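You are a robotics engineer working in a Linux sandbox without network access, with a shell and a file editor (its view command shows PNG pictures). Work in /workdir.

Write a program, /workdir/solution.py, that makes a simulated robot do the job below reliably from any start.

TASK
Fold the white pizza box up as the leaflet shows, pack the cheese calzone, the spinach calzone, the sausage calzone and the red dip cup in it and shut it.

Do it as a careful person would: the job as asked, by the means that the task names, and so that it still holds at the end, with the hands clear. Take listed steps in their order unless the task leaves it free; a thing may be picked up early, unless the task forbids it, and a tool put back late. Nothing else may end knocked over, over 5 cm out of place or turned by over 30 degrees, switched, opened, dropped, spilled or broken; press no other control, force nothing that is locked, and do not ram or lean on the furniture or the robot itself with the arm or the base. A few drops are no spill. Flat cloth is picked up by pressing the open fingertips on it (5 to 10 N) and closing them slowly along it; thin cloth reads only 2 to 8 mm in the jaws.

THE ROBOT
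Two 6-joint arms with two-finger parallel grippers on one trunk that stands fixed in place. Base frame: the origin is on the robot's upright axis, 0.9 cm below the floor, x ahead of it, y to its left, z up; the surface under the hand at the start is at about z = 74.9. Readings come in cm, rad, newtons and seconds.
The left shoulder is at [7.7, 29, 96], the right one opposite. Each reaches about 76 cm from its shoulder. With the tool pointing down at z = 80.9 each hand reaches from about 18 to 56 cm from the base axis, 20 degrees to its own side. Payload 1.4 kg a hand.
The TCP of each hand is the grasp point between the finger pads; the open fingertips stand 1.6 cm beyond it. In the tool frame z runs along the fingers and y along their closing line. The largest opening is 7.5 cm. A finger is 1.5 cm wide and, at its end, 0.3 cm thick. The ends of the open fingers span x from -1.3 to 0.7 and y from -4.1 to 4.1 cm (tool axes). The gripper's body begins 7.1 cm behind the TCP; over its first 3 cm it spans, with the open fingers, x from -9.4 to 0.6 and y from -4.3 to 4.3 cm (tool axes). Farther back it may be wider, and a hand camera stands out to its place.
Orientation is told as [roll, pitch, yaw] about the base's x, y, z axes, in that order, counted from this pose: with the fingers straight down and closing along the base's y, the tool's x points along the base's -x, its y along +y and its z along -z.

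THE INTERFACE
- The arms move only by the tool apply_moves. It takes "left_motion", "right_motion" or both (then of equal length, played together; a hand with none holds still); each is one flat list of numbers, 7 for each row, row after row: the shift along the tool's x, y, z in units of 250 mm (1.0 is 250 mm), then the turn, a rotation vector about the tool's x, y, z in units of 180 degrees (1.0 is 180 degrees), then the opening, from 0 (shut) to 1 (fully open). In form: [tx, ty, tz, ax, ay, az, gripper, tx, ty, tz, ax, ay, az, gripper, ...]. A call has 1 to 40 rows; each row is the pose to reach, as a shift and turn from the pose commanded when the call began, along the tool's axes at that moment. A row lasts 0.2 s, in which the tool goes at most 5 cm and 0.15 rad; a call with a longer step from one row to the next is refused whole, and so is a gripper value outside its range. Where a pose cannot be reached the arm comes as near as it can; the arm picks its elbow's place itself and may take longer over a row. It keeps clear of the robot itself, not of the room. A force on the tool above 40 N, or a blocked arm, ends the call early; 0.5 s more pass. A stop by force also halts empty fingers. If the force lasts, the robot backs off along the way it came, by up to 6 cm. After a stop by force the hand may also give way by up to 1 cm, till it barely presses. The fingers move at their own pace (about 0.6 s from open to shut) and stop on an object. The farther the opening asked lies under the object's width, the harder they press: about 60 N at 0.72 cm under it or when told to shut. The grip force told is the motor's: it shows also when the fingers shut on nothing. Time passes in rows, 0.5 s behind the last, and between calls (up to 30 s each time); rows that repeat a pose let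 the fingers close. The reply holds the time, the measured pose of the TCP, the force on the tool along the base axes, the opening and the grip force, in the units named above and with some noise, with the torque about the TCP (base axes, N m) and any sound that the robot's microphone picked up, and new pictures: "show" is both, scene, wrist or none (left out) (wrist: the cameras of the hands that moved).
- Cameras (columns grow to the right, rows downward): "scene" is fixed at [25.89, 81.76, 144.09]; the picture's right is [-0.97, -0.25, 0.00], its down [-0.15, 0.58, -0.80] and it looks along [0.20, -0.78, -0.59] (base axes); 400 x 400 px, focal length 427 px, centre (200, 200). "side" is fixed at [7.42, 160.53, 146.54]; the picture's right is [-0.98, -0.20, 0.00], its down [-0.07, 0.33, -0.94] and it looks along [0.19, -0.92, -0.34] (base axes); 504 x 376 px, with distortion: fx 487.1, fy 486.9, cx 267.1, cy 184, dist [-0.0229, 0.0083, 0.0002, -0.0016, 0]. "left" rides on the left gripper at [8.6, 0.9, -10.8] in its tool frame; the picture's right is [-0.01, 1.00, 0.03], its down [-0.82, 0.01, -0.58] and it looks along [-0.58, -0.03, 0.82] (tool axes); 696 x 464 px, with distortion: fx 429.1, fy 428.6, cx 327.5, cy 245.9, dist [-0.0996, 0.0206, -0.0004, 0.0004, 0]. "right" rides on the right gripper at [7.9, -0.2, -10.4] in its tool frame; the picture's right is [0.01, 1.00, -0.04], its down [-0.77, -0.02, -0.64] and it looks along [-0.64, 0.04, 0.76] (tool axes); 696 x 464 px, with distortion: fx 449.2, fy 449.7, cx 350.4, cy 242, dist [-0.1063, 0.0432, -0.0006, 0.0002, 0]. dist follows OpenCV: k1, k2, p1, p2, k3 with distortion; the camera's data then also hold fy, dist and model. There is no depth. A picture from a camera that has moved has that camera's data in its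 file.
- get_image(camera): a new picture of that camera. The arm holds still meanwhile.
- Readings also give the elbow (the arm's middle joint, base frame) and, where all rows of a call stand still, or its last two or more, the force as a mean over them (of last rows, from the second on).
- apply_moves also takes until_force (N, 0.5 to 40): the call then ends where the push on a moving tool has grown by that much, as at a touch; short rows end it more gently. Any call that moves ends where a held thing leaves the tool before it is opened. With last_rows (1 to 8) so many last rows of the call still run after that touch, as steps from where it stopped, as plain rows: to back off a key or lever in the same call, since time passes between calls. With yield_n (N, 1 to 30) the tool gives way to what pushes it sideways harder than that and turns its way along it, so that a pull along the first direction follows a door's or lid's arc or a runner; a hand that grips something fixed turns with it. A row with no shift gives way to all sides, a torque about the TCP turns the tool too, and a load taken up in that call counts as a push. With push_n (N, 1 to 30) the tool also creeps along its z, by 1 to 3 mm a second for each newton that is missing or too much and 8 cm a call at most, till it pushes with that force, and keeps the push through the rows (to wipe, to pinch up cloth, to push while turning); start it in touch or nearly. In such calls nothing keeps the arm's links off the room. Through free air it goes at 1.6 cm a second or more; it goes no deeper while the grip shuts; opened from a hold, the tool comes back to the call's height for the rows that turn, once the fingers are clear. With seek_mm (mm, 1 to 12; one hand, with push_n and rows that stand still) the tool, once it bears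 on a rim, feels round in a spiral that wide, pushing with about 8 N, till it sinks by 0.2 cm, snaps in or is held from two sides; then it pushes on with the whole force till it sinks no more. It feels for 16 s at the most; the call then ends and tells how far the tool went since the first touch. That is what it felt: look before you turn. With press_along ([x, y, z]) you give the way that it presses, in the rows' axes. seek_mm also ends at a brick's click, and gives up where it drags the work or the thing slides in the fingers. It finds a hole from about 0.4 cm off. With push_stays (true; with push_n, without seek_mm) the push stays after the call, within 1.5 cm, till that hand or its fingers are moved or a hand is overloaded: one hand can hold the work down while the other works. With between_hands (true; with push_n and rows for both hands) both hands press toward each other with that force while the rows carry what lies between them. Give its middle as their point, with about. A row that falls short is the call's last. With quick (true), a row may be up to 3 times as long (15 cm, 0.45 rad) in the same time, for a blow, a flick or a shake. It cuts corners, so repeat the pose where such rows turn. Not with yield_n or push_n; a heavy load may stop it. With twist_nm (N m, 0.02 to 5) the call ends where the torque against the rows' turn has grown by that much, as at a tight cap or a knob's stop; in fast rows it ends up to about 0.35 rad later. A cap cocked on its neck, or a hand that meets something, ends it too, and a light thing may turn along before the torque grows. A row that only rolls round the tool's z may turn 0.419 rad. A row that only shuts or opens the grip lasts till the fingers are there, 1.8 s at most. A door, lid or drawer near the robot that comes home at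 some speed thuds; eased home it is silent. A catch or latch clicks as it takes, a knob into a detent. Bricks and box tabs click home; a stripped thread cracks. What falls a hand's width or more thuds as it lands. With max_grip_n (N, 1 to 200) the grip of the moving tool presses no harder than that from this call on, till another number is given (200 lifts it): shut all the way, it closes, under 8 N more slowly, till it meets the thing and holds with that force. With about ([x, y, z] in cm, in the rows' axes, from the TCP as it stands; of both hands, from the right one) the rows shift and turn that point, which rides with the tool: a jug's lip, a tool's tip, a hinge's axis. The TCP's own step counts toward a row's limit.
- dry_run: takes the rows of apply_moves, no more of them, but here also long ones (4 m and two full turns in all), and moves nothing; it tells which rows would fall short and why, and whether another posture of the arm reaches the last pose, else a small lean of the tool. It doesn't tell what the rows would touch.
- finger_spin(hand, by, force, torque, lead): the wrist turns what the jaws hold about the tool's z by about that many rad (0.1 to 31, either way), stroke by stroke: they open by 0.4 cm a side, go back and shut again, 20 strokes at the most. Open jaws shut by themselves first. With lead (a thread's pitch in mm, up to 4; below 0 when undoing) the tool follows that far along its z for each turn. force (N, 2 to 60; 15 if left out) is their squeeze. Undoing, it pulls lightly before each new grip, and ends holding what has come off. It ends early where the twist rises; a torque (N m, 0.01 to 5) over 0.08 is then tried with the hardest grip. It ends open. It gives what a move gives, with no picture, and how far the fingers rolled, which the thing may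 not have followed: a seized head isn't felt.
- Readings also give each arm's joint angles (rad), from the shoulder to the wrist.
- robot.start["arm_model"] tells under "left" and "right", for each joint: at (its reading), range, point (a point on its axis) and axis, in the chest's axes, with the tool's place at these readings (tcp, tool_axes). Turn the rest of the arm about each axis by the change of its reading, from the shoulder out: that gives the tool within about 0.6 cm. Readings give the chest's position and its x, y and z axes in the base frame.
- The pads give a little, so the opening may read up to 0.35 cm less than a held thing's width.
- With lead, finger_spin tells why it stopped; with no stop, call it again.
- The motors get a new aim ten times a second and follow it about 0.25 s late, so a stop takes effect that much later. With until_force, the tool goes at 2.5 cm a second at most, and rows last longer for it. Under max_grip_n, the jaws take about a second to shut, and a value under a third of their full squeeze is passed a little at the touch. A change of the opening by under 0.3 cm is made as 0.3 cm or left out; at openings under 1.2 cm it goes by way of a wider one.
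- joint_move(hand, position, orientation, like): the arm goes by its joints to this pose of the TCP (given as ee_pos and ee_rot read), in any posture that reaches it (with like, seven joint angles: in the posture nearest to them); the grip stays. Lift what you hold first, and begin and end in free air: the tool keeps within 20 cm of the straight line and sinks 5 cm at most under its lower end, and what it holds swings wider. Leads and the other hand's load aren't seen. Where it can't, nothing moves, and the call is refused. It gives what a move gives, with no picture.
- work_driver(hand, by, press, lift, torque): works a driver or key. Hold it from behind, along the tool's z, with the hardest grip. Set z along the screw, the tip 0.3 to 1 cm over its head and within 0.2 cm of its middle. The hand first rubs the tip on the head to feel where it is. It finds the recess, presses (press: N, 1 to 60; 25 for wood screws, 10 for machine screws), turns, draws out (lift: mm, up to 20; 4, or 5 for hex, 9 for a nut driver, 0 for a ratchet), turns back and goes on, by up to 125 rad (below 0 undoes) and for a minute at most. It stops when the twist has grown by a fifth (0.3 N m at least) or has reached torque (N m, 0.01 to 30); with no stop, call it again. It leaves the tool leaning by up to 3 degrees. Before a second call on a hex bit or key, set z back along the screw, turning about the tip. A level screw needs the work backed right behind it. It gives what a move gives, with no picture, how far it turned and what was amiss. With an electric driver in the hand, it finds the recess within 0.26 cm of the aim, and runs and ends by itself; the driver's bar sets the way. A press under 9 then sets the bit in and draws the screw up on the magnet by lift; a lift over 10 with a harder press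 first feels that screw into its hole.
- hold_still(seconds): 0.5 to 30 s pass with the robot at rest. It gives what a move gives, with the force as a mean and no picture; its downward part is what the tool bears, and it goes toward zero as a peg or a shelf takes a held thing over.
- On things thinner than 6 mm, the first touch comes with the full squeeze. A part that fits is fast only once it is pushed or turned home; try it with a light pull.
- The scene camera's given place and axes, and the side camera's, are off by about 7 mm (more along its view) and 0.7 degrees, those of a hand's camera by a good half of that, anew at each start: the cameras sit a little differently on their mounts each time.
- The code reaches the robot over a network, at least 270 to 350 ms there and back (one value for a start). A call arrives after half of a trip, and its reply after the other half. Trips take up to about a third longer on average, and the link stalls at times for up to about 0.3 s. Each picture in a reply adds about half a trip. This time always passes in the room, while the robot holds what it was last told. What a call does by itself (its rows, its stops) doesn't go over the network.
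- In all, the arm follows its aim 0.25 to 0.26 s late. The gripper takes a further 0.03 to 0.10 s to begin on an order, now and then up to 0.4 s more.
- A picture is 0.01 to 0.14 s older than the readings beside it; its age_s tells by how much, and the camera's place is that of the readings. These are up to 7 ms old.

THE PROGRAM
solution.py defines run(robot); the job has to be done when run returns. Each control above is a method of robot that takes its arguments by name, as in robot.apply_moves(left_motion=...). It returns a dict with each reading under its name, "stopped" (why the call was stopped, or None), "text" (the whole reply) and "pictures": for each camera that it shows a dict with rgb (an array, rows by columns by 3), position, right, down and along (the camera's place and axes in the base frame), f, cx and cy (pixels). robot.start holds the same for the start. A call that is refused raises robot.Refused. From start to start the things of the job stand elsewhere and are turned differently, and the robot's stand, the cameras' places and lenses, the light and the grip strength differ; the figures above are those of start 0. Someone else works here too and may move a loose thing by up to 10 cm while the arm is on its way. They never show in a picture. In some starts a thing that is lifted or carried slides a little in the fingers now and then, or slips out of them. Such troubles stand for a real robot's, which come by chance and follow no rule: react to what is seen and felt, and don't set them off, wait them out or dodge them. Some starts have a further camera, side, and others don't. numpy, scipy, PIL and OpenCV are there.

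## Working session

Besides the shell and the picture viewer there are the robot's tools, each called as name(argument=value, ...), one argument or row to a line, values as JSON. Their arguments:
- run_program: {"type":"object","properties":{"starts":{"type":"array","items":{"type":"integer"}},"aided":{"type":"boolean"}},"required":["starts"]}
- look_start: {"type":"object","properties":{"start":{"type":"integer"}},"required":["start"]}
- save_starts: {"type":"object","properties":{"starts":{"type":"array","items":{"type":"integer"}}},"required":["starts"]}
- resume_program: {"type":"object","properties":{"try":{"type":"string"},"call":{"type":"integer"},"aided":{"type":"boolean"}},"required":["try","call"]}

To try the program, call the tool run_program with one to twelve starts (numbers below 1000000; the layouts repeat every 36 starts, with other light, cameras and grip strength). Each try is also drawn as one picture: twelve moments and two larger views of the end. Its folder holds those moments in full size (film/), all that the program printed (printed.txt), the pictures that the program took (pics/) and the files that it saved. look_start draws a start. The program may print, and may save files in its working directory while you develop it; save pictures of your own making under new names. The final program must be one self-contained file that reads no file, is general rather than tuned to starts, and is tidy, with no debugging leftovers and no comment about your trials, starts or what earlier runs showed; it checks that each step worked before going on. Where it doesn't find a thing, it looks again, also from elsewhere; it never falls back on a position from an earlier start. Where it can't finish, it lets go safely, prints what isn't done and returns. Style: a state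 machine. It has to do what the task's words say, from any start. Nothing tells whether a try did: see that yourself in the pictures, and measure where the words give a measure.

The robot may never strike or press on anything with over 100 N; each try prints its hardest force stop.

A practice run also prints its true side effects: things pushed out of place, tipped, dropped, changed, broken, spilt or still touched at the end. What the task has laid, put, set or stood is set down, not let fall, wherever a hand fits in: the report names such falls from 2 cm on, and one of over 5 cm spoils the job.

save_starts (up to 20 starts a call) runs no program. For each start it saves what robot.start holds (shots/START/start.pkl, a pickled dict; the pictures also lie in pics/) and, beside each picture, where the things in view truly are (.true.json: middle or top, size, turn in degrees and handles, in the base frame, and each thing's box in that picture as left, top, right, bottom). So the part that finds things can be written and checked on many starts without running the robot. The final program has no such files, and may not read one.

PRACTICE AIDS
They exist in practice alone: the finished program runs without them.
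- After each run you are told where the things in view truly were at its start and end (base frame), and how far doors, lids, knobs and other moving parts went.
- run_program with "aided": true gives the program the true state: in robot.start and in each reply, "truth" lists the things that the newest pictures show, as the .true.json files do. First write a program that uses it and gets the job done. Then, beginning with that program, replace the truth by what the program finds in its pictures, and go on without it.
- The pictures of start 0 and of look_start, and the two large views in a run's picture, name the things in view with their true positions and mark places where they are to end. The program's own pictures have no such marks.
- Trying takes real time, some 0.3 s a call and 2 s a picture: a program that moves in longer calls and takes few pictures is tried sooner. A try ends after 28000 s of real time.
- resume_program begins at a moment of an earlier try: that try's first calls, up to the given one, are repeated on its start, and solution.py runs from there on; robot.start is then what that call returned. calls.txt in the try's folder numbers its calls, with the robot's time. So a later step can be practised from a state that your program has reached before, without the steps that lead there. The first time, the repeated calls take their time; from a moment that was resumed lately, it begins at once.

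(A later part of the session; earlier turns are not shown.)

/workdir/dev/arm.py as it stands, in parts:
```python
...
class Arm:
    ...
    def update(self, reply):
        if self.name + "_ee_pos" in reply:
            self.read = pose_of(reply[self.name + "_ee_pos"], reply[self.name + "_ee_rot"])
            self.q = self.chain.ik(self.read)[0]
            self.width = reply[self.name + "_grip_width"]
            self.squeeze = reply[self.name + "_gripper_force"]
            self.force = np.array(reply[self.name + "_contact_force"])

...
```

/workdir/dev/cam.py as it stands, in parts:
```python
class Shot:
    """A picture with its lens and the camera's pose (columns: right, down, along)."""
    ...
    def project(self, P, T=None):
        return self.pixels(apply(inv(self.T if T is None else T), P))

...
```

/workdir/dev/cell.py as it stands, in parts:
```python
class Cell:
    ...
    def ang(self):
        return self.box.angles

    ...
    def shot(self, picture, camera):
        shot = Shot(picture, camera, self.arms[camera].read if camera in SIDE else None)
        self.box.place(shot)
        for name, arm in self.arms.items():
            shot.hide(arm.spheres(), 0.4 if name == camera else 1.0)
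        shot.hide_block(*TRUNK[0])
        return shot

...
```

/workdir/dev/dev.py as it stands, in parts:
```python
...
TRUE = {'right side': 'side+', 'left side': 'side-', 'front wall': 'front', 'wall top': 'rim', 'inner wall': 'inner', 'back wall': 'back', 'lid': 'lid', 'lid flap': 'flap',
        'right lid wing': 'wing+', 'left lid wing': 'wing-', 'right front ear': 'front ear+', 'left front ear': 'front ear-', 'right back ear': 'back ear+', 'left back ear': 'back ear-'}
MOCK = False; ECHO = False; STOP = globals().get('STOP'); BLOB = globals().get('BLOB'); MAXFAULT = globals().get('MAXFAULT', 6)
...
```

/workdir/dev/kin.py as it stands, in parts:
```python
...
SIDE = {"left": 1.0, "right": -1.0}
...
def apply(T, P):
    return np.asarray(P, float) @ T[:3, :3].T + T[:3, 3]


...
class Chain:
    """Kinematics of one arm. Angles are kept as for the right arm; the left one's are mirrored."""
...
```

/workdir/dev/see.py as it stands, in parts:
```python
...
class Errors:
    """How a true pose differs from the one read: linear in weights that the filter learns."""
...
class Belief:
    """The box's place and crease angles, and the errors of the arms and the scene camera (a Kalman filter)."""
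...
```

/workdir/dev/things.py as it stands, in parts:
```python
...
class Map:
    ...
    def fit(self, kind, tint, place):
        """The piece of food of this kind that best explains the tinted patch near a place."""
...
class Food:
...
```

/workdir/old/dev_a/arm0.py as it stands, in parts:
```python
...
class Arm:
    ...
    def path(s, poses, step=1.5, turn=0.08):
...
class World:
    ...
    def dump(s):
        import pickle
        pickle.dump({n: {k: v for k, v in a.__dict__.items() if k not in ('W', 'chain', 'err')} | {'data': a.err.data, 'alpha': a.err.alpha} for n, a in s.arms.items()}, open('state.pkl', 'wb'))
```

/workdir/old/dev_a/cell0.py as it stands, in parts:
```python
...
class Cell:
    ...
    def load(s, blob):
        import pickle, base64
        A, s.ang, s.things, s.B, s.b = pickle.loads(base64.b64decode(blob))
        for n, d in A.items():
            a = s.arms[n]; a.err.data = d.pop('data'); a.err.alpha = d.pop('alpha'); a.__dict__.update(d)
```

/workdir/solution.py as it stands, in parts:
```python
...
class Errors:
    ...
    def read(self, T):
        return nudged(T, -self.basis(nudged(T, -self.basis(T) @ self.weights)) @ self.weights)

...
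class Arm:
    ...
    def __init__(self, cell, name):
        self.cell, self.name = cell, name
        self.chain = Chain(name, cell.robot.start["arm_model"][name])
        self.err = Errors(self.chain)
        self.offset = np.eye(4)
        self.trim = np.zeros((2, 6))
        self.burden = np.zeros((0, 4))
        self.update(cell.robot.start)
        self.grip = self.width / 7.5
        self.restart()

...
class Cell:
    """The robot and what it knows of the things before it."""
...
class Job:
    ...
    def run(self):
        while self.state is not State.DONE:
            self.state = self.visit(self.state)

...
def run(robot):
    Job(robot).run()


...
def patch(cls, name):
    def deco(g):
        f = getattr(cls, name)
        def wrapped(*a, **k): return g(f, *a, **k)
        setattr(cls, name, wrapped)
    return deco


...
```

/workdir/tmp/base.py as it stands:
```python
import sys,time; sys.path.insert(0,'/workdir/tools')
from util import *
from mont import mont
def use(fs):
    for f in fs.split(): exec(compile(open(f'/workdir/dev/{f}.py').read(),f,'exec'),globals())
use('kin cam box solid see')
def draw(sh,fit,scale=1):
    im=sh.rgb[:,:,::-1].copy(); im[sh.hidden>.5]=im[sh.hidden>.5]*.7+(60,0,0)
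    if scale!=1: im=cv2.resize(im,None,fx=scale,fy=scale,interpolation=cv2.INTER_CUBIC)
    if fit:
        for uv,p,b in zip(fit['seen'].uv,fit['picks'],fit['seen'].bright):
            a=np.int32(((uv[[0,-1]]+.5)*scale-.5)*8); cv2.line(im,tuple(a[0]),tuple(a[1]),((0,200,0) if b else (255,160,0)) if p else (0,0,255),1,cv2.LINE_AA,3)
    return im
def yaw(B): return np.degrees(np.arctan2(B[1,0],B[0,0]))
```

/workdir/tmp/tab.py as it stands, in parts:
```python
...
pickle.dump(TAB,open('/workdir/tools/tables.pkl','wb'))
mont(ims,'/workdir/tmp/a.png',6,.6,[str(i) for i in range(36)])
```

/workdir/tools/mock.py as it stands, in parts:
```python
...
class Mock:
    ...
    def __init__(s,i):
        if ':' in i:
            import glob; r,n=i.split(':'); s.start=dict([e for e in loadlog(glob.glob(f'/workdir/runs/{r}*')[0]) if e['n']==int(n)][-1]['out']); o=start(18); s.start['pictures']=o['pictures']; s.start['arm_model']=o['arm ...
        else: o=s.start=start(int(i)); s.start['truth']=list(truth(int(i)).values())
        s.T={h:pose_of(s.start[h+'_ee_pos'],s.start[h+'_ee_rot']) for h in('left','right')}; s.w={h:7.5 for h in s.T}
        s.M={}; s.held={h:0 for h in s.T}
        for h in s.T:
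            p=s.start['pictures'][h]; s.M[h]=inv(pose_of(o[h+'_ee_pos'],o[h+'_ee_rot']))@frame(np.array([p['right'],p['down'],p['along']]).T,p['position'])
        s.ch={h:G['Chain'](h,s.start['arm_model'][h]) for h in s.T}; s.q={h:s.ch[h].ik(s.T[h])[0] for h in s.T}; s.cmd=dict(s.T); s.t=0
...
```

```bash
cd /workdir && cat dev/cam.py dev/see.py; cat tools/rp.py
```

```text
class Shot:
    """A picture with its lens and the camera's pose (columns: right, down, along)."""

    def __init__(self, pic, camera, read=None):
        self.rgb = np.ascontiguousarray(pic["rgb"])
        self.K = np.array([[pic["f"], 0, pic["cx"] - 0.5], [0, pic.get("fy", pic["f"]), pic["cy"] - 0.5], [0, 0, 1]])
        self.dist = np.array(pic.get("dist", np.zeros(5)), float)
        u, _, vt = np.linalg.svd(np.array([pic["right"], pic["down"], pic["along"]], float).T)
        self.T = frame(u @ vt, pic["position"])
        self.size = np.array(self.rgb.shape[1::-1])
        self.grey = cv2.cvtColor(self.rgb, cv2.COLOR_RGB2GRAY).astype(np.float32)
        self.light = np.log(cv2.GaussianBlur(self.grey, (0, 0), 0.7) + 40)
        self.hidden = np.zeros_like(self.grey)
        self.camera, self.read = camera, self.T if read is None else read
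        self.mount = inv(self.read) @ self.T

    def hide(self, spheres, margin):
        """Marks what these spheres cover."""
        C = apply(inv(self.T), spheres[:, :3])
        for (u, v), c, r in zip(self.pixels(C), C, spheres[:, 3] + margin):
            if c[2] > r + 2 and np.hypot(*c[:2]) < 1.25 * c[2] + r:
                cv2.circle(self.hidden, (int(u), int(v)), int(self.K[0, 0] * r * np.linalg.norm(c) / c[2] ** 2), 1, -1)

    def hide_block(self, T, low, high):
        P = apply(T, np.stack(np.meshgrid(*np.linspace(low, high, 6).T), -1).reshape(-1, 3))
        uv = self.project(P)
        uv = uv[(np.abs(uv - self.size / 2) < 1.3 * self.K[0, 0]).all(1)]
        if len(uv) > 2:
            cv2.fillConvexPoly(self.hidden, cv2.convexHull(uv.astype(np.int32)), 1)

    def pixels(self, C):
        """Pixels of points given in the camera's own frame; far outside for what is out of view."""
        z = np.maximum(C[..., 2], 1e-3)
        x, y = C[..., 0] / z, C[..., 1] / z
        k1, k2, p1, p2, k3 = self.dist
        r = np.minimum(x * x + y * y, 1.6)
        s = 1 + r * (k1 + r * (k2 + r * k3))
        u = x * s + 2 * p1 * x * y + p2 * (r + 2 * x * x)
        v = y * s + p1 * (r + 2 * y * y) + 2 * p2 * x * y
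        uv = np.stack([self.K[0, 0] * u + self.K[0, 2], self.K[1, 1] * v + self.K[1, 2]], -1)
        return np.where(C[..., 2:] > 0.5, np.clip(uv, -9e3, 9e3), -9e3)

    def project(self, P, T=None):
        return self.pixels(apply(inv(self.T if T is None else T), P))

    def rays(self, uv, T=None):
        xy = cv2.undistortPoints(np.asarray(uv, float).reshape(-1, 1, 2), self.K, self.dist)[:, 0]
        return np.c_[xy, np.ones(len(xy))] @ (self.T if T is None else T)[:3, :3].T

    def on_level(self, uv, z, T=None):
        T = self.T if T is None else T
        d = self.rays(uv, T)
        return T[:3, 3] + d * ((z - T[2, 3]) / np.minimum(d[:, 2], -1e-3))[:, None]

    def inside(self, uv, margin=2):
        return ((uv > margin) & (uv < self.size - 1 - margin)).all(-1)


def sample(image, uv):
    uv = np.asarray(uv, np.float32)
    return cv2.remap(image, uv[..., 0], uv[..., 1], cv2.INTER_LINEAR, borderMode=cv2.BORDER_REPLICATE)
NAMES = list(PANELS)


def _pieces():
    """Short pieces of the blank's edges: panel number, sample points and outward normal."""
    out = []
    for k, outline in [(k, PANELS[n][3]) for k, n in enumerate(NAMES)] + [(0, slot[::-1]) for slot in SLOTS]:
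        for a, b in zip(outline, np.roll(outline, -1, 0)):
            length = np.linalg.norm(b - a)
            if length > 1.2:
                t = np.r_[b - a, 0] / length
                along = np.linspace(0.3, length - 0.3, 7 * int(length / 3.8 + 1)).reshape(-1, 7, 1)
                out += [(k, np.r_[a, 0] + t * s, cross(t, Z)) for s in along]
    return [np.array(v) for v in zip(*out)]


def _is_cut(k, point):
    """Whether this point of a panel's outline lies on a cut edge rather than on a crease."""
    creases = [n for n, p in PANELS.items() if p[0] and NAMES[k] in (n, p[0])]
    return all(abs(apply(inv(crease(n)), point)[0]) > 0.01 for n in creases)


OWNER, EDGE, OUTWARD = _pieces()
CUT = np.array([_is_cut(k, piece[3]) for k, piece in zip(OWNER, EDGE)])


def panel_poses(angles):
    return np.array(list(unfold(angles).values()))


def first_hit(U, eye, rays):
    """Number of the panel that each ray meets first (or -1), and after how many of its lengths."""
    best, which = np.full(len(rays), np.inf), np.full(len(rays), -1)
    for k, T in enumerate(U):
        e, d = apply(inv(T), eye), rays @ T[:3, :3]
        t = (np.sign(e[2]) * CARD / 2 - e[2]) / (d[:, 2] + 1e-12)
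        near = np.nonzero((t > 0) & (t < best))[0]
        near = near[within(PANELS[NAMES[k]][3], e + t[near, None] * d[near])]
        best[near], which[near] = t[near], k
    return which, best


class Outline:
    """The edges of the box that a camera should see from the pose C (box frame)."""

    def __init__(self, shot, C, angles):
        U, eye = panel_poses(angles), C[:3, 3]
        facing = np.sign(np.einsum("ki,ki->k", eye - U[:, :3, 3], U[:, :3, 2]))
        faces = U[:, :3, 2] * facing[:, None]
        local = EDGE + (facing[OWNER] * CARD / 2)[:, None, None] * Z
        R = U[OWNER, :3, :3]
        P = np.einsum("kij,knj->kni", R, local) + U[OWNER, None, :3, 3]
        uv = shot.project(P, C)
        run = uv[:, -1] - uv[:, 0]
        length = np.linalg.norm(run, axis=1) + 1e-9
        normal = run[:, ::-1] * (1, -1) / length[:, None]
        outward, sight = np.einsum("kij,kj->ki", R, OUTWARD), P[:, 3] - eye
        normal *= np.sign(((shot.project(P[:, 3] + 0.1 * outward, C) - uv[:, 3]) * normal).sum(1))[:, None]
        distance = np.linalg.norm(sight, axis=1)
        # A cut edge that faces the camera shows its flutes as a dark band, this many pixels off the face's edge.
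        band = ((shot.project(P[:, 3] - faces[OWNER] * CARD / 2, C) - uv[:, 3]) * normal).sum(1)
        band *= CUT & ((outward * sight).sum(1) < 0) & (np.abs(band) > 0.7) & (P[:, 3, 2] > 1)
        probes = np.clip(uv[:, ::3] + np.multiply.outer((-2.5, 2.5), normal)[:, :, None], -50, shot.size + 50)
        (own, behind), depth = (v.reshape(2, -1, 3) for v in first_hit(U, eye, shot.rays(probes, C)))
        faced = (own == OWNER[:, None]).all(1)
        alike = ((behind >= 0) & (np.einsum("kni,ki->kn", faces[behind], faces[OWNER]) > 0.97)).any(1)
        bare = (depth > (P[:, ::3] - eye) @ C[:3, 2] - 0.5).all((0, 2))
        keep = (((faced & ~alike) | (bare & (band != 0))) & (length > 5)
                & (shot.inside(uv, 4) & (sample(shot.hidden, uv) < 0.5)).all(1))
        self.owner, self.local, self.points, self.cut = OWNER[keep], local[keep, 3], P[keep], CUT[keep]
        self.uv, self.normal, self.band, self.faced = uv[keep], normal[keep], band[keep], faced[keep]
        self.bright = ((behind < 0).all(1) & (faces[OWNER, 2] > 0.85))[keep]
        self.noise = np.hypot(0.5, np.where(self.bright, 0.05, 0.14) * shot.K[0, 0] / distance[keep])

    def responses(self, shot, reach):
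        """The step in brightness and the depth of a dark band across each piece, from -reach to reach pixels."""
        s = np.arange(-reach - 8, reach + 9)
        S = (self.uv[:, :, None] + self.normal[:, None, None] * s[:, None]).reshape(-1, len(s), 2)
        v = sample(shot.light, S).reshape(-1, 7, len(s))
        shown = (shot.inside(S) & (sample(shot.hidden, S) < 0.5)).reshape(v.shape)[..., 8:-8]

        def at(offset):
            return np.take_along_axis(v, np.arange(8, len(s) - 8) + np.reshape(offset, (-1, 1, 1)), 2)

        d = np.sort((at(-2) + at(-1) - at(1) - at(2)) * shown / 2, 1)
        falling, rising = d[:, 1:4].mean(1), -d[:, 3:6].mean(1)
        wide = np.minimum(np.abs(self.band) + 2, 8).astype(int)
        dark = np.sort((np.minimum(at(-wide), at(wide)) - at(0)) * shown, 1)[:, :5].mean(1)
        return np.where(self.bright[:, None], falling, np.maximum(falling, rising)), dark

    def candidates(self, shot, reach):
        """For each piece, the offsets of the edges found near it and their odds against chance."""
        found = []
        for step, dark, bright, band, faced in zip(*self.responses(shot, reach), self.bright, self.band, self.faced):
            kinds = [(step, 0, *((0.14, 400) if bright else (0.08, 25 if band else 80)))] * int(faced)
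            kinds += [(dark, band, np.clip(0.12 * abs(band), 0.08, 0.25), 600)] * int(band != 0)
            offsets, odds = [], []
            for d, off, full, best in kinds:
                k = 1 + np.nonzero((d[1:-1] > np.maximum(d[:-2], 0.02)) & (d[1:-1] >= d[2:]))[0]
                offsets.append(k - reach - off + 0.5 * (d[k - 1] - d[k + 1]) / (d[k - 1] - 2 * d[k] + d[k + 1]))
                odds.append(best * np.minimum(d[k] / full, 1) ** 2)
            found.append((np.concatenate(offsets), np.concatenate(odds)))
        return found


def match(J, noise, candidates, mean, P, beam=40):
    """Picks at most one candidate for each piece so that all agree. Gives estimate, covariance, evidence, picks."""
    x, P, score, picks = mean[None], P[None], np.zeros(1), np.zeros((1, len(J)), bool)
    for k in sorted(range(len(J)), key=lambda k: (-candidates[k][1].max(initial=0), k * 0.618 % 1)):
        offset, odds = candidates[k]
        gain = P @ J[k]
        var = gain @ J[k] + noise[k] ** 2
        miss = offset - (x @ J[k])[:, None]
        gains = np.log(odds) - (miss ** 2 / var[:, None] + np.log(2 * np.pi * var)[:, None]) / 2
        table = score[:, None] + np.c_[gains, np.where((gains.max(1, initial=0) > 0) & (var < 2 * noise[k] ** 2), -99, 0)]
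        h, c = np.unravel_index(np.argsort(-table, None)[:beam], table.shape)
        used = c < len(offset)
        K = gain[h] * (used / var[h])[:, None]
        x = x[h] + K * np.c_[miss, np.zeros(len(x))][h, c, None]
        P, score, picks = P[h] - K[:, :, None] * gain[h, None], table[h, c], picks[h]
        picks[:, k] = used
    return x[0], P[0], score[0], picks[0]


def nudged(T, twist):
    return frame(rot(twist[3:6]) @ T[:3, :3], T[:3, 3] + twist[:3])


def fit_box(shot, B, carrier, angles, doubt, S):
    """Fits the box to a picture: a small move of the camera's carrier (covariance S) and changes of the angles."""
    mount, free = inv(carrier) @ shot.T, [n for n in NAMES if doubt[n] > 0]
    prior = np.diag(np.r_[np.zeros(6), [doubt[n] ** 2 for n in free]])
    prior[:6, :6] = S
    small = np.r_[[1e-2] * 3, [1e-4] * 3, [1e-2] * len(free)]

    def state(x):
        return inv(B) @ nudged(carrier, x) @ mount, {**angles, **{n: angles[n] + d for n, d in zip(free, x[6:])}}

    x, P = np.zeros(len(prior)), prior
    for _ in range(3):
        seen = Outline(shot, *state(x))
        if len(seen.uv) < 2:
            return None

        def offsets(x):
            C, a = state(x)
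            T = panel_poses(a)[seen.owner]
            return (shot.project(np.einsum("kij,kj->ki", T[:, :3, :3], seen.local) + T[:, :3, 3], C) * seen.normal).sum(1)

        J = (np.array([offsets(x + d) for d in np.diag(small)]) - offsets(x)).T / small
        reach = int(np.clip(3 * np.sqrt(np.einsum("ki,ij,kj->k", J, P + 0.1 * prior, J).max()) + 5, 8, 130))
        candidates = seen.candidates(shot, reach)
        step, P, evidence, picks = match(J, seen.noise, candidates, -x, prior)
        x = x + step
        if np.abs(J @ step).max() < 2:
            break
    due = np.where(seen.bright | (np.abs(seen.band) > 1), 2.0, 0.7)
    each = [(np.log(odds / (2.5 * noise)) - ((offsets - at) / noise) ** 2 / 2).max(initial=-least)
            for (offsets, odds), at, noise, least in zip(candidates, J @ step, seen.noise, due)]
    support = dict(zip(NAMES, np.bincount(seen.owner, each * seen.cut, len(NAMES))))
    return dict(move=x[:6], cov=P[:6, :6], angles=state(x)[1], doubt=dict(zip(free, np.sqrt(np.diag(P)[6:]))),
                evidence=evidence - due @ ~picks, share=(due @ picks + 4) / (due.sum() + 4), support=support, seen=seen, picks=picks)


class Errors:
    """How a true pose differs from the one read: linear in weights that the filter learns."""

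    WAVES = np.random.default_rng(1).normal(size=(12, 12)) * np.r_[[1 / 22] * 3, [0.6] * 9]

    def __init__(self, chain=None):
        self.chain = chain
        self.weights = np.zeros(21 + 12 * len(self.WAVES) if chain else 6)

    def basis(self, T):
        if not self.chain:
            return np.diag([0.8] * 3 + [0.011] * 3)
        J, R, none = self.chain.jacobian(self.chain.ik(T)[0]), T[:3, :3], np.zeros((3, 3))
        phase = self.WAVES @ np.r_[T[:3, 3], R.ravel()]
        waves = np.r_[np.cos(phase), np.sin(phase)] / np.sqrt(len(phase))
        return np.hstack([np.r_[0 * J[:3], J[3:]] * 0.04, J * 0.008, np.r_[R, none] * 0.3, np.r_[np.eye(3), none] * 0.4,
                          np.r_[none, R] * 0.01, np.kron(waves, np.diag([0.25] * 3 + [0.007] * 3))])

    def true(self, T):
        return nudged(T, self.basis(T) @ self.weights)

    def read(self, T):
        return nudged(T, -self.basis(nudged(T, -self.basis(T) @ self.weights)) @ self.weights)

    def roughly_read(self, T, q):
        """As read, for many poses with their joint angles, by the largest terms alone."""
        turn = 0.04 * self.weights[:6] @ self.chain.joints(q)[1]
        out = shift(*-0.4 * self.weights[15:18]) @ T
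        out[..., :3, :3] = Rot.from_rotvec(-turn.reshape(-1, 3)).as_matrix().reshape(*turn.shape, 3) @ T[..., :3, :3]
        return out


class Belief:
    """The box's place and crease angles, and the errors of the arms and the scene camera (a Kalman filter)."""

    SLACK = np.diag([0.07] * 3 + [0.003] * 3) ** 2

    def __init__(self, errors):
        self.errors = errors
        ends = np.cumsum([4] + [len(e.weights) for e in errors.values()])
        self.part = {n: slice(a, b) for n, a, b in zip(errors, ends, ends[1:])}
        self.P = np.eye(ends[-1])
        self.B = shift(41, 7, 74.3)
        self.angles, self.doubt = dict.fromkeys(NAMES, 0.0), dict.fromkeys(NAMES, 0.0)

    def loosen(self, cm, degrees):
        self.P[[0, 1, 3], [0, 1, 3]] += np.square([cm, cm, degrees * DEG])

    def link(self, camera, read):
        """How the state moves the camera's carrier against the box."""
        H = np.zeros((6, len(self.P)))
        H[:3, :3], H[:, 3] = -np.eye(3), -np.r_[cross(Z, read[:3, 3] - self.B[:3, 3]), Z]
        H[:, self.part[camera]] = self.errors[camera].basis(read)
        return H, H @ self.P @ H.T + self.SLACK * (0.01 if camera == "scene" else 1)

    def fit(self, shot, angles=None):
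        S = self.link(shot.camera, shot.read)[1]
        return fit_box(shot, self.B, self.place(shot), angles or self.angles, self.doubt, S)

    def place(self, shot):
        """Gives the picture its true pose, as far as that is known, and returns that of its carrier."""
        carrier = self.errors[shot.camera].true(shot.read)
        shot.T = carrier @ shot.mount
        return carrier

    def study(self, shot):
        """Learns from a picture if it agrees. Gives its evidence and verdict: 1 agrees, -1 doesn't, 0 shows nothing."""
        fit = self.fit(shot)
        if not fit:
            return 0.0, 0
        verdict = -1 if fit["share"] <= 0.6 else int(fit["evidence"] > 12)
        if verdict > 0:
            self.learn(shot, fit)
        return fit["evidence"], verdict

    def learn(self, shot, fit):
        H, S = self.link(shot.camera, shot.read)
        K = np.linalg.solve(S, H @ self.P).T
        self.correct(K @ fit["move"], K @ (S - fit["cov"]) @ K.T)
        self.angles.update(fit["angles"])
        self.doubt.update({n: max(d, 1.5) for n, d in fit["doubt"].items()})
        self.place(shot)

    def correct(self, change, gain):
        self.P -= (gain + gain.T) / 2
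        self.B = frame(rz(change[3]) @ self.B[:3, :3], self.B[:3, 3] + change[:3])
        for name, e in self.errors.items():
            e.weights = e.weights + change[self.part[name]]


def search_box(shot, B, angles, span, turn):
    """The box's most likely poses within span (cm) and turn (degrees) of B, by its edges in a distant picture."""
    gx, gy = (cv2.Sobel(shot.light, cv2.CV_32F, *d) / 8 * (shot.hidden < 0.5) for d in ((1, 0), (0, 1)))
    size, way = np.minimum(np.hypot(gx, gy) / 0.05, 1), np.arctan2(-gy, -gx)
    maps = [size * (np.cos(way - k * np.pi / 8) > 0.94) for k in range(16)]
    cm = shot.K[0, 0] / np.linalg.norm(shot.T[:3, 3] - B[:3, 3])
    maps = np.array([cv2.GaussianBlur(cv2.dilate(m, np.ones((int(1.2 * cm) + 1,) * 2)), (0, 0), 0.4 * cm) for m in maps])
    maps = np.concatenate([maps - maps.mean(0), 0.6 * (np.maximum(maps, np.roll(maps, 8, 0)) - 2 * maps.mean(0))])
    maps[:, [0, -1]] = maps[:, :, [0, -1]] = 0
    grid = np.arange(-span, span + 0.1, 1.25)
    moves = np.array([(x, y, 0) for x in grid for y in grid])
    bare = copy.copy(shot)
    bare.hidden, bare.inside = 0 * shot.hidden, lambda uv, margin: True
    found = []
    for a in np.arange(-turn, turn + 0.1, 3):
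        T = B @ frame(rz(a * DEG))
        seen = Outline(bare, inv(T) @ shot.T, angles)
        uv = shot.project(apply(T, seen.points[:, ::3]) + moves[:, None, None])
        run = (uv[:, :, 2] - uv[:, :, 0]) @ (1, 1j)
        normal = run * (seen.normal @ (1, 1j)) / ((seen.uv[:, -1] - seen.uv[:, 0]) @ (1, 1j))
        u, v = np.moveaxis(np.clip(np.rint(uv[:, :, 1]), 0, shot.size - 1).astype(int), -1, 0)
        score = maps[np.rint(np.angle(normal) * 8 / np.pi).astype(int) % 16 + 16 * ~seen.bright, v, u] @ seen.faced
        found.append((score.max(), shift(*moves[score.argmax()]) @ T))
    peaks = [f for k, f in enumerate(found) if f[0] == max(g[0] for g in found[max(k - 2, 0):k + 3])]
    return [T for _, T in sorted(peaks, key=lambda f: -f[0])[:4]]


def find_tip(shot, grey, place):
    """Pixel of a dark fingertip that is expected at this place of the tool frame, or None."""
    near, ahead = shot.pixels(apply(inv(shot.mount), [place, place + (0.4, 0, 0.6)]))
    d = unit(ahead - near)
    n = np.array([-d[1], d[0]])
    a, b = np.meshgrid(np.arange(-60, 40, 0.5), np.arange(-45, 45, 0.5), indexing="ij")
    g = sample(grey, near + a[..., None] * d + b[..., None] * n)
    dark, bright = np.percentile(g[:10], 12), np.percentile(g[-60:], 30)
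    if bright < dark + 50:
        return None
    mask = cv2.morphologyEx((g < (dark + bright) / 2).astype(np.uint8), cv2.MORPH_OPEN, np.ones((5, 5), np.uint8))
    labels = cv2.connectedComponents(mask)[1]
    if not labels[0].any():
        return None
    mask = labels == np.bincount(labels[0][labels[0] > 0]).argmax()
    top = np.nonzero(mask.any(1))[0].max()
    if not 8 < top < 190 or mask[top - 8].sum() > 34:
        return None
    return near + (a[top, 0] + 0.25) * d + b[top - 4][mask[top - 4]].mean() * n


def tool_offset(shots):
    """Where the open fingers stand against where the camera's data put them, from several pictures, or None."""
    shot, grey = shots[0], np.max([s.grey for s in shots], 0)
    tips = np.array([(0.7, 3.85, 1.35), (0.7, -3.85, 1.35)])
    found = [find_tip(shot, grey, p) for p in tips]
    if found[0] is None or found[1] is None:
        return None
    fit = least_squares(lambda x: (shot.pixels(apply(inv(shot.mount), tips + x)) - found).ravel(), np.zeros(3))
    return shift(*fit.x) if np.abs(fit.fun).max() < 3.5 else None
"""replay helpers: J=at(RUN,n) gives the job with the state saved at or before n; shots(n) pictures of call n"""
import pickle,glob,sys,types
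for m in 'head kin cam box solid see things arm cell plan folds lid pack job dev'.split(): exec(open(f'/workdir/dev/{m}.py').read())
def out(n):
    o=dict(L[n-L[0]['n']]['out']) if L[1]['n']==L[0]['n']+1 else dict(next(e for e in L if e['n']==n)['out'])
    o['pictures']={c:{**p,'rgb':cv2.imdecode(p['png'],1)[:,:,::-1].copy()} for c,p in o['pictures'].items()}; return o
def at(run,n):
    global L,R,J
    L=pickle.load(open(glob.glob(f'/workdir/runs/{run}*')[0]+'/log.pkl','rb'))
    R=Logged(types.SimpleNamespace(start=out(L[0]['n']),Refused=KeyError)); J=Job(R)
    loads(J,[e for e in L if 'state' in e and e['n']<=n][-1]['state'])
    for e in L:
        if e['n']<=n: R._add('x',{}, {**e['out'],'pictures':{}})
    return J
def shots(n): J.cell.take(out(n)); return J.cell.fresh
def draw(shot,fit):
    im=shot.rgb[:,:,::-1].copy()
    for uv,p in zip(fit['seen'].uv,fit['picks']):
        for q in uv[::2]: cv2.circle(im,tuple(int(round(v)) for v in q),1,(0,200,0) if p else (0,0,255),-1)
    return im
```

```bash
cd /workdir && ls runs/075_start1 && cp solution.py old/sol075.py && mkdir -p cases && cat > tools/cap.py <<'E'
"""python3 tools/cap.py SOLUTION RUN...: replays logged runs and stores each call of Cell.choose / confirm_box as a test case"""
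import sys,pickle,glob,os,copy,cv2,numpy as np
src=open(sys.argv[1]).read(); exec(compile(src,'sol','exec'))
MOCK=True
class Replay:
    class Refused(Exception): pass
    def __init__(s,L): s.L=L; s.k=0; s.start=s.out()
    def out(s):
        o=dict(s.L[s.k]['out']); o['pictures']={c:{**p,'rgb':cv2.imdecode(p['png'],1)[:,:,::-1].copy(),'n':s.L[s.k]['n']} for c,p in o['pictures'].items()}; return o
    def __getattr__(s,name):
        def g(**kw):
            s.k+=1
            if s.k>=len(s.L) or s.L[s.k]['call']!=name: raise SystemError(f'diverged at {s.k}')
            return s.out()
        return g
@patch(Cell,'shot')
def g(f,c,p,cam):
    s=f(c,p,cam); s.n=p['n']; s.png=p['png']; s.arms={n:(a.read.copy(),a.width,a.offset.copy()) for n,a in c.arms.items()}; return s
def pack_shot(s):
    d={k:v for k,v in s.__dict__.items() if k not in('rgb','grey','light','hidden')}; d['hidden']=cv2.imencode('.png',s.hidden.astype(np.uint8))[1]; return d
@patch(Cell,'choose')
def g(f,c,guesses,shots=None):
    case=dict(run=NAME,n=R.n,step=type(J.step).__name__,name=getattr(J.step,'name',''),guesses=guesses,shots=[pack_shot(s) for s in shots or c.fresh],tru=dict(R.tru),b=R.b,
        box=copy.deepcopy({k:v for k,v in c.box.__dict__.items() if k!='errors'}),weights={n:e.weights.copy() for n,e in c.box.errors.items()},food=[dict(f.__dict__) for f in c.food],edges=c.edges)
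    r=f(c,guesses,shots); case['got']=dict(c.ang); CASES.append(case); return r
for r in sys.argv[2:]:
  for d in sorted(glob.glob(f'/workdir/runs/{r}')):
    NAME=os.path.basename(d); CASES=[]; L=pickle.load(open(d+'/log.pkl','rb')); run(Replay(L)); print(NAME,len(CASES),R.lines[-2][:80] if 'ERROR' in R.lines[-2] else '',R.lines[-1],L[-1]['n'],flush=True)
    pickle.dump((L[0]['out']['arm_model'],CASES),open(f'/workdir/cases/{NAME}.pkl','wb'))
E
export OMP_NUM_THREADS=1 OPENBLAS_NUM_THREADS=1; time (python3 tools/cap.py old/sol075.py 075_start1 075_start2 075_start5 075_start11 & python3 tools/cap.py old/sol075.py 075_start7 075_start9 075_start15 075_start18; wait)
```

```text
calls.txt
film
film.png
log.pkl
notes.txt
pics
printed.txt
solution.py
Not done: fold the sides up, fold the ears in, roll the front wall over the ears, fold the lid's wings and flap, pack the food, shut the lid, check the shut box. Last trouble: it did not work in several tries.
075_start7 15  [220] END SIDES faults 0 cpu 17 220
Not done: shut the lid, check the shut box. Last trouble: the calzone is not between the fingers.
075_start1 43  [717] END SHUT faults 1 cpu 82 717
Not done: shut the lid, check the shut box. Last trouble: the calzone is not between the fingers.
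075_start9 36  [670] END SHUT faults 2 cpu 81 670
075_start2 5  [102] END SIDES faults 3 cpu 17 102
Not done: fold the sides up, fold the ears in, roll the front wall over the ears, fold the lid's wings and flap, pack the food, shut the lid, check the shut box. Last trouble: it did not work in several tries.
075_start5 16  [229] END SIDES faults 0 cpu 53 229
Not done: shut the lid, check the shut box. Last trouble: it did not work in several tries.
075_start15 35  [615] END SHUT faults 0 cpu 63 615
Not done: roll the front wall over the ears, fold the lid's wings and flap, pack the food, shut the lid, check the shut box. Last trouble: the box has moved.
075_start18 35  [469] END FRONT faults 1 cpu 66 469
075_start11 34  [590] END PACK faults 3 cpu 76 590
real	3m53.416s
user	7m28.829s
sys	0m9.338s
```

```bash
cd /workdir && cat > tools/cs.py <<'E'
"""test cases for the measuring: ALL, cell_of(case) -> (cell, shots)"""
import pickle,glob,sys,types,time
for m in 'head kin cam box solid see things arm cell'.split(): exec(open(f'/workdir/dev/{m}.py').read())
def short(n): return n.replace('front ear','fe').replace('back ear','be').replace('side','s').replace('wing','w')
ALL=[]
for f in sorted(glob.glob('/workdir/cases/'+globals().get('GLOB','*')+'.pkl')):
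    am,C=pickle.load(open(f,'rb'))
    for c in C: c['am']=am; c['id']=c['run'].replace('_start','.')[1:]+':'+str(c['n'])
    ALL+=C
def cell_of(case):
    c=Cell.__new__(Cell); E={'scene':Errors(),**{h:Errors(Chain(h,case['am'][h])) for h in SIDE}}
    for n in E: E[n].weights=case['weights'][n].copy()
    c.box=Belief(E); c.box.__dict__.update(copy.deepcopy(case['box'])); S=[]; c.edges=case['edges']
    c.food=[Food.__new__(Food) for _ in case['food']]
    for f,v in zip(c.food,case['food']): f.__dict__.update(v)
    for d in case['shots']:
        s=Shot.__new__(Shot); s.__dict__.update(copy.deepcopy(d)); s.rgb=cv2.imdecode(d['png'],1)[:,:,::-1].copy(); s.hidden=cv2.imdecode(d['hidden'],0).astype(np.float32)
        s.grey=cv2.cvtColor(s.rgb,cv2.COLOR_RGB2GRAY).astype(np.float32); s.light=np.log(cv2.GaussianBlur(s.grey,(0,0),0.7)+40); S.append(s)
    c.fresh=S; return c,S
def find(i,k=0): return [c for c in ALL if c['id']==i][k]
def draw(shot,fit):
    im=shot.rgb[:,:,::-1].copy()
    if fit:
      for uv,p in zip(fit['seen'].uv,fit['picks']):
        for q in uv[::2]: cv2.circle(im,tuple(int(round(v)) for v in q),1,(0,200,0) if p else (0,0,255),-1)
    return im
def sheet(ims,cols,name='/workdir/tmp/a.png',w=696,h=464,scale=1):
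    ims=[cv2.copyMakeBorder(i,0,h-i.shape[0],0,w-i.shape[1],0) for i in ims]; ims+=[ims[0]*0]*(-len(ims)%cols)
    cv2.imwrite(name,cv2.resize(np.vstack([np.hstack(ims[k:k+cols]) for k in range(0,len(ims),cols)]),None,fx=scale,fy=scale,interpolation=cv2.INTER_AREA))
def zoom(im,shot,B):
    if shot.camera!='scene': return im
    u,v=shot.project(apply(B,(0,3,0))); M=np.array([[2.6,0,348-2.6*u],[0,2.6,232-2.6*v]]); return cv2.warpAffine(im,M,(696,464),flags=cv2.INTER_CUBIC)
E
cat > tmp/c1.py <<'E'
exec(open('/workdir/tools/cs.py').read())
ims=[]
for i in sys.argv[1:]:
    case=find(i); c,S=cell_of(case); c.ang.update(case['got'])
    for s in S:
        f=c.box.fit(s); im=zoom(draw(s,f),s,c.B); cv2.putText(im,f"{i} {s.camera} {short(case['name'])} true {case['tru'][case['name']]:.0f} got {case['got'][case['name']]:.0f}",(5,18),0,.6,(0,255,255),2); ims.append(im)
    ims+=[ims[0]*0]*(-len(ims)%3)
sheet(ims,3,scale=.85)
E
python3 tmp/c1.py 75.11:228 75.18:129 75.1:141 75.9:76
```

```text
Traceback (most recent call last):
  File "/workdir/tmp/c1.py", line 4, in <module>
    case=find(i); c,S=cell_of(case); c.ang.update(case['got'])
  File "<string>", line 20, in find
IndexError: list index out of range
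```

View /workdir/tmp/a.png

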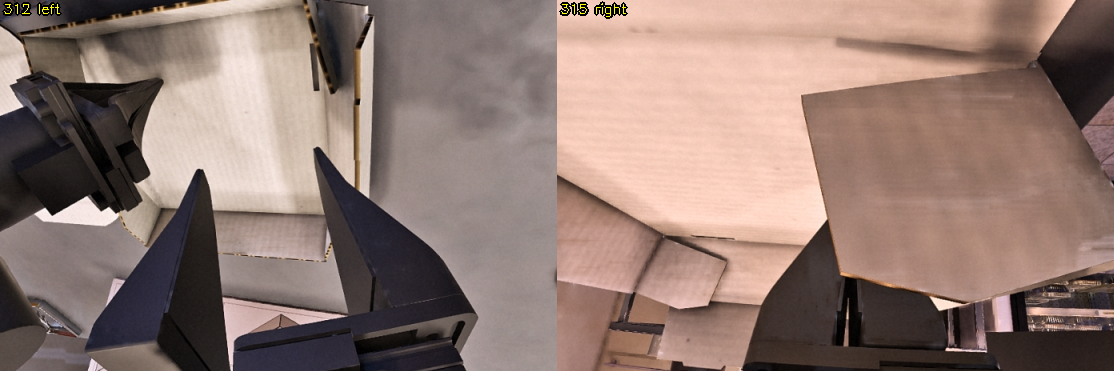

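```bash
cd /workdir && cat > tmp/c0.py <<'E'
exec(open('/workdir/tools/cs.py').read())
print(len(ALL))
for c in ALL:
    bad=[f"{short(n)} {c['tru'][n]:.0f}>{c['got'][n]:.0f}" for n in c['guesses'][0] if abs(c['tru'][n]-c['got'][n])>9]
    if bad: print(c['id'],c['step'],*bad,end=' | ')
E
python3 tmp/c0.py
```

```text
219
75.1:63 Move s+ 87>78 | 75.1:140 Sweep s- 84>58 | 75.1:192 Ear fe- 74>93 | 75.1:307 Roll rim 36>21 inner 72>90 s- 84>95 fe+ 86>76 | 75.1:423 Pinch w+ 16>6 | 75.1:431 Move s+ 89>63 | 75.11:57 Sweep be- -10>-27 fe- -10>-24 | 75.11:114 Sweep be+ -16>-48 fe+ -21>-55 | 75.11:123 Move s+ 87>68 | 75.11:145 Sweep fe- -15>-24 | 75.11:165 Sweep s+ 90>65 | 75.11:165 Sweep be+ -16>-27 | 75.11:227 Ear fe+ 2>96 | 75.11:249 Ear be+ 4>102 | 75.11:324 Roll front 1>32 inner 29>53 s+ 85>94 fe+ 2>96 | 75.11:347 Roll front 1>81 rim -1>87 inner 29>96 s+ 85>98 s- 81>90 fe+ 2>92 | 75.15:82 Sweep fe+ -23>-12 | 75.15:130 Pinch inner 6>18 | 75.15:283 Roll rim 80>90 | 75.15:426 Sweep flap 82>41 | 75.15:442 Sweep flap 87>74 | 75.18:128 Sweep s+ 91>63 | 75.18:156 Sweep s+ 97>60 | 75.18:216 Ear fe+ 5>95 | 75.18:274 Ear be+ 5>14 | 75.18:299 Ear be+ 5>18 | 75.18:319 Ear be+ 97>88 | 75.18:380 Roll front 1>46 inner 26>61 s+ 86>103 fe+ 3>90 | 75.18:403 Roll front 1>48 inner 26>12 s+ 86>103 fe+ 3>87 | 75.18:427 Roll front 1>39 inner 26>44 s+ 86>102 fe+ 3>87 | 75.18:460 Roll front 0>37 inner 26>11 fe+ 3>88 | 75.2:51 Sweep s+ 90>76 | 75.2:51 Sweep be+ -35>-48 fe+ -35>-47 | 75.2:66 Sweep fe+ -37>-51 | 75.5:90 Sweep s- 130>81 | 75.5:90 Sweep fe- -1>-12 | 75.5:220 Sweep be+ 0>-36 fe+ 1>-36 | 75.7:59 Pinch s+ 4>18 | 75.7:76 Sweep be+ 0>-38 fe+ 0>-33 | 75.7:99 Pinch s+ 12>22 | 75.9:76 Move s+ 85>63 | 75.9:89 Pinch s- 12>24 | 75.9:295 Roll rim 52>16 inner 57>85 fe+ 87>76 fe- 81>67 | 
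```

```bash
cd /workdir && python3 tmp/c1.py 75.11:227 75.18:128 75.1:140 75.9:76
```

```text
(no output)
```

View /workdir/tmp/a.png

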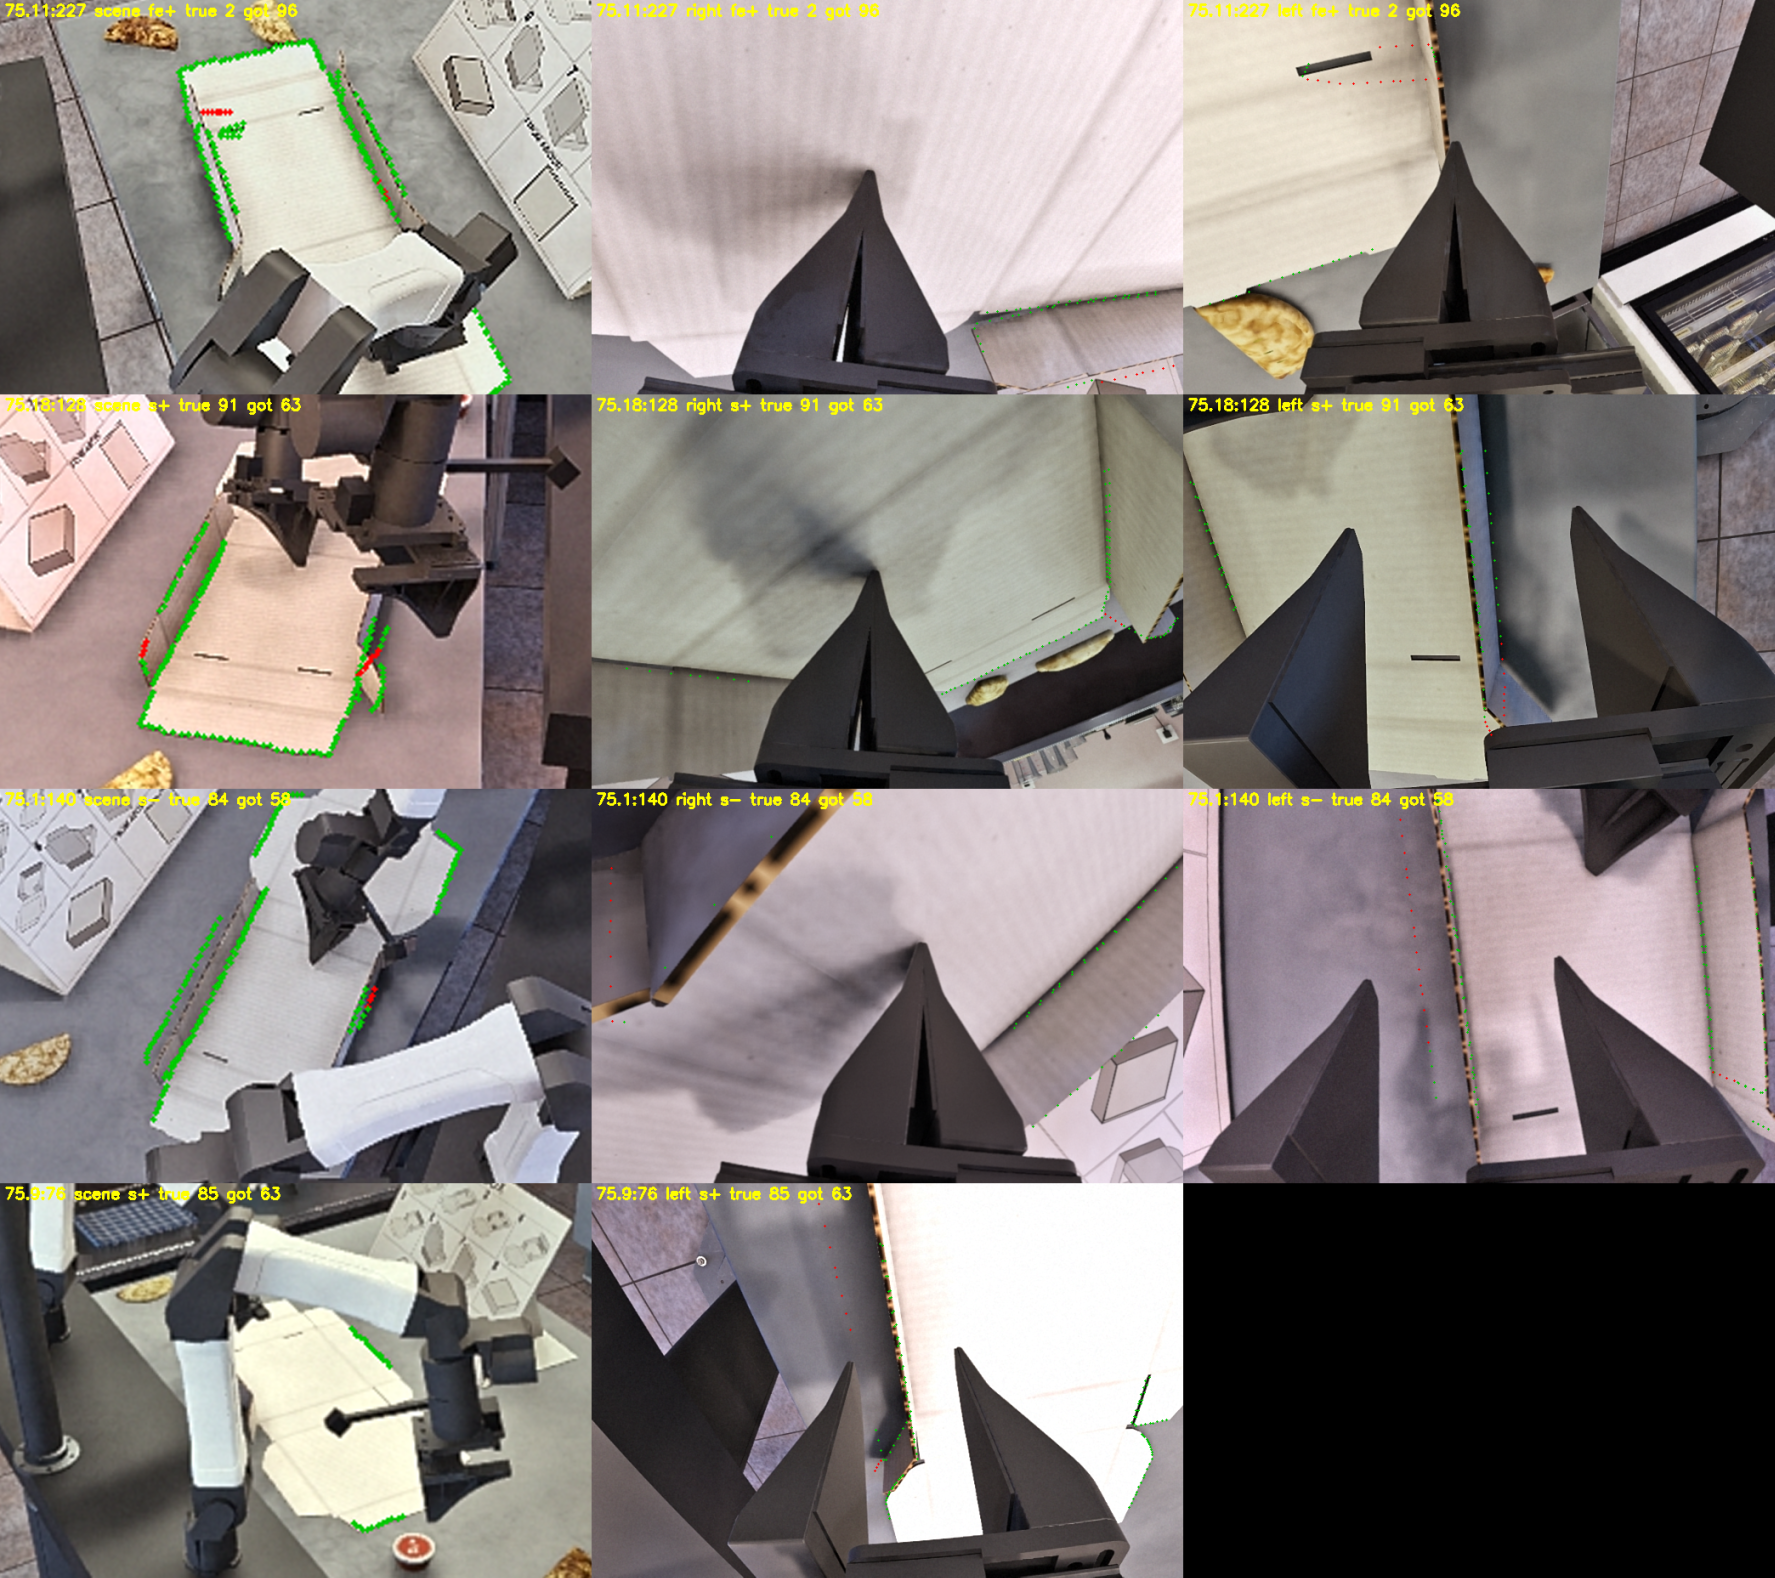

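```bash
cd /workdir && cat > tmp/c2.py <<'E'
exec(open('/workdir/tools/rp.py').read())
ims=[]
for r,a,b in (('075_start1',593,604),('075_start9',500,512),('075_start18',262,274),('075_start2',68,80)):
    L=pickle.load(open(f'/workdir/runs/{r}/log.pkl','rb'))
    for e in L:
        if a<=e['n']<=b:
            for c,p in e['out']['pictures'].items():
                if c!='scene': ims.append(cv2.imdecode(p['png'],1))
cv2.imwrite('/workdir/tmp/a.png',np.vstack([np.hstack(ims[k:k+2]) for k in range(0,8,2)]))
E
python3 tmp/c2.py
```

```text
(no output)
```

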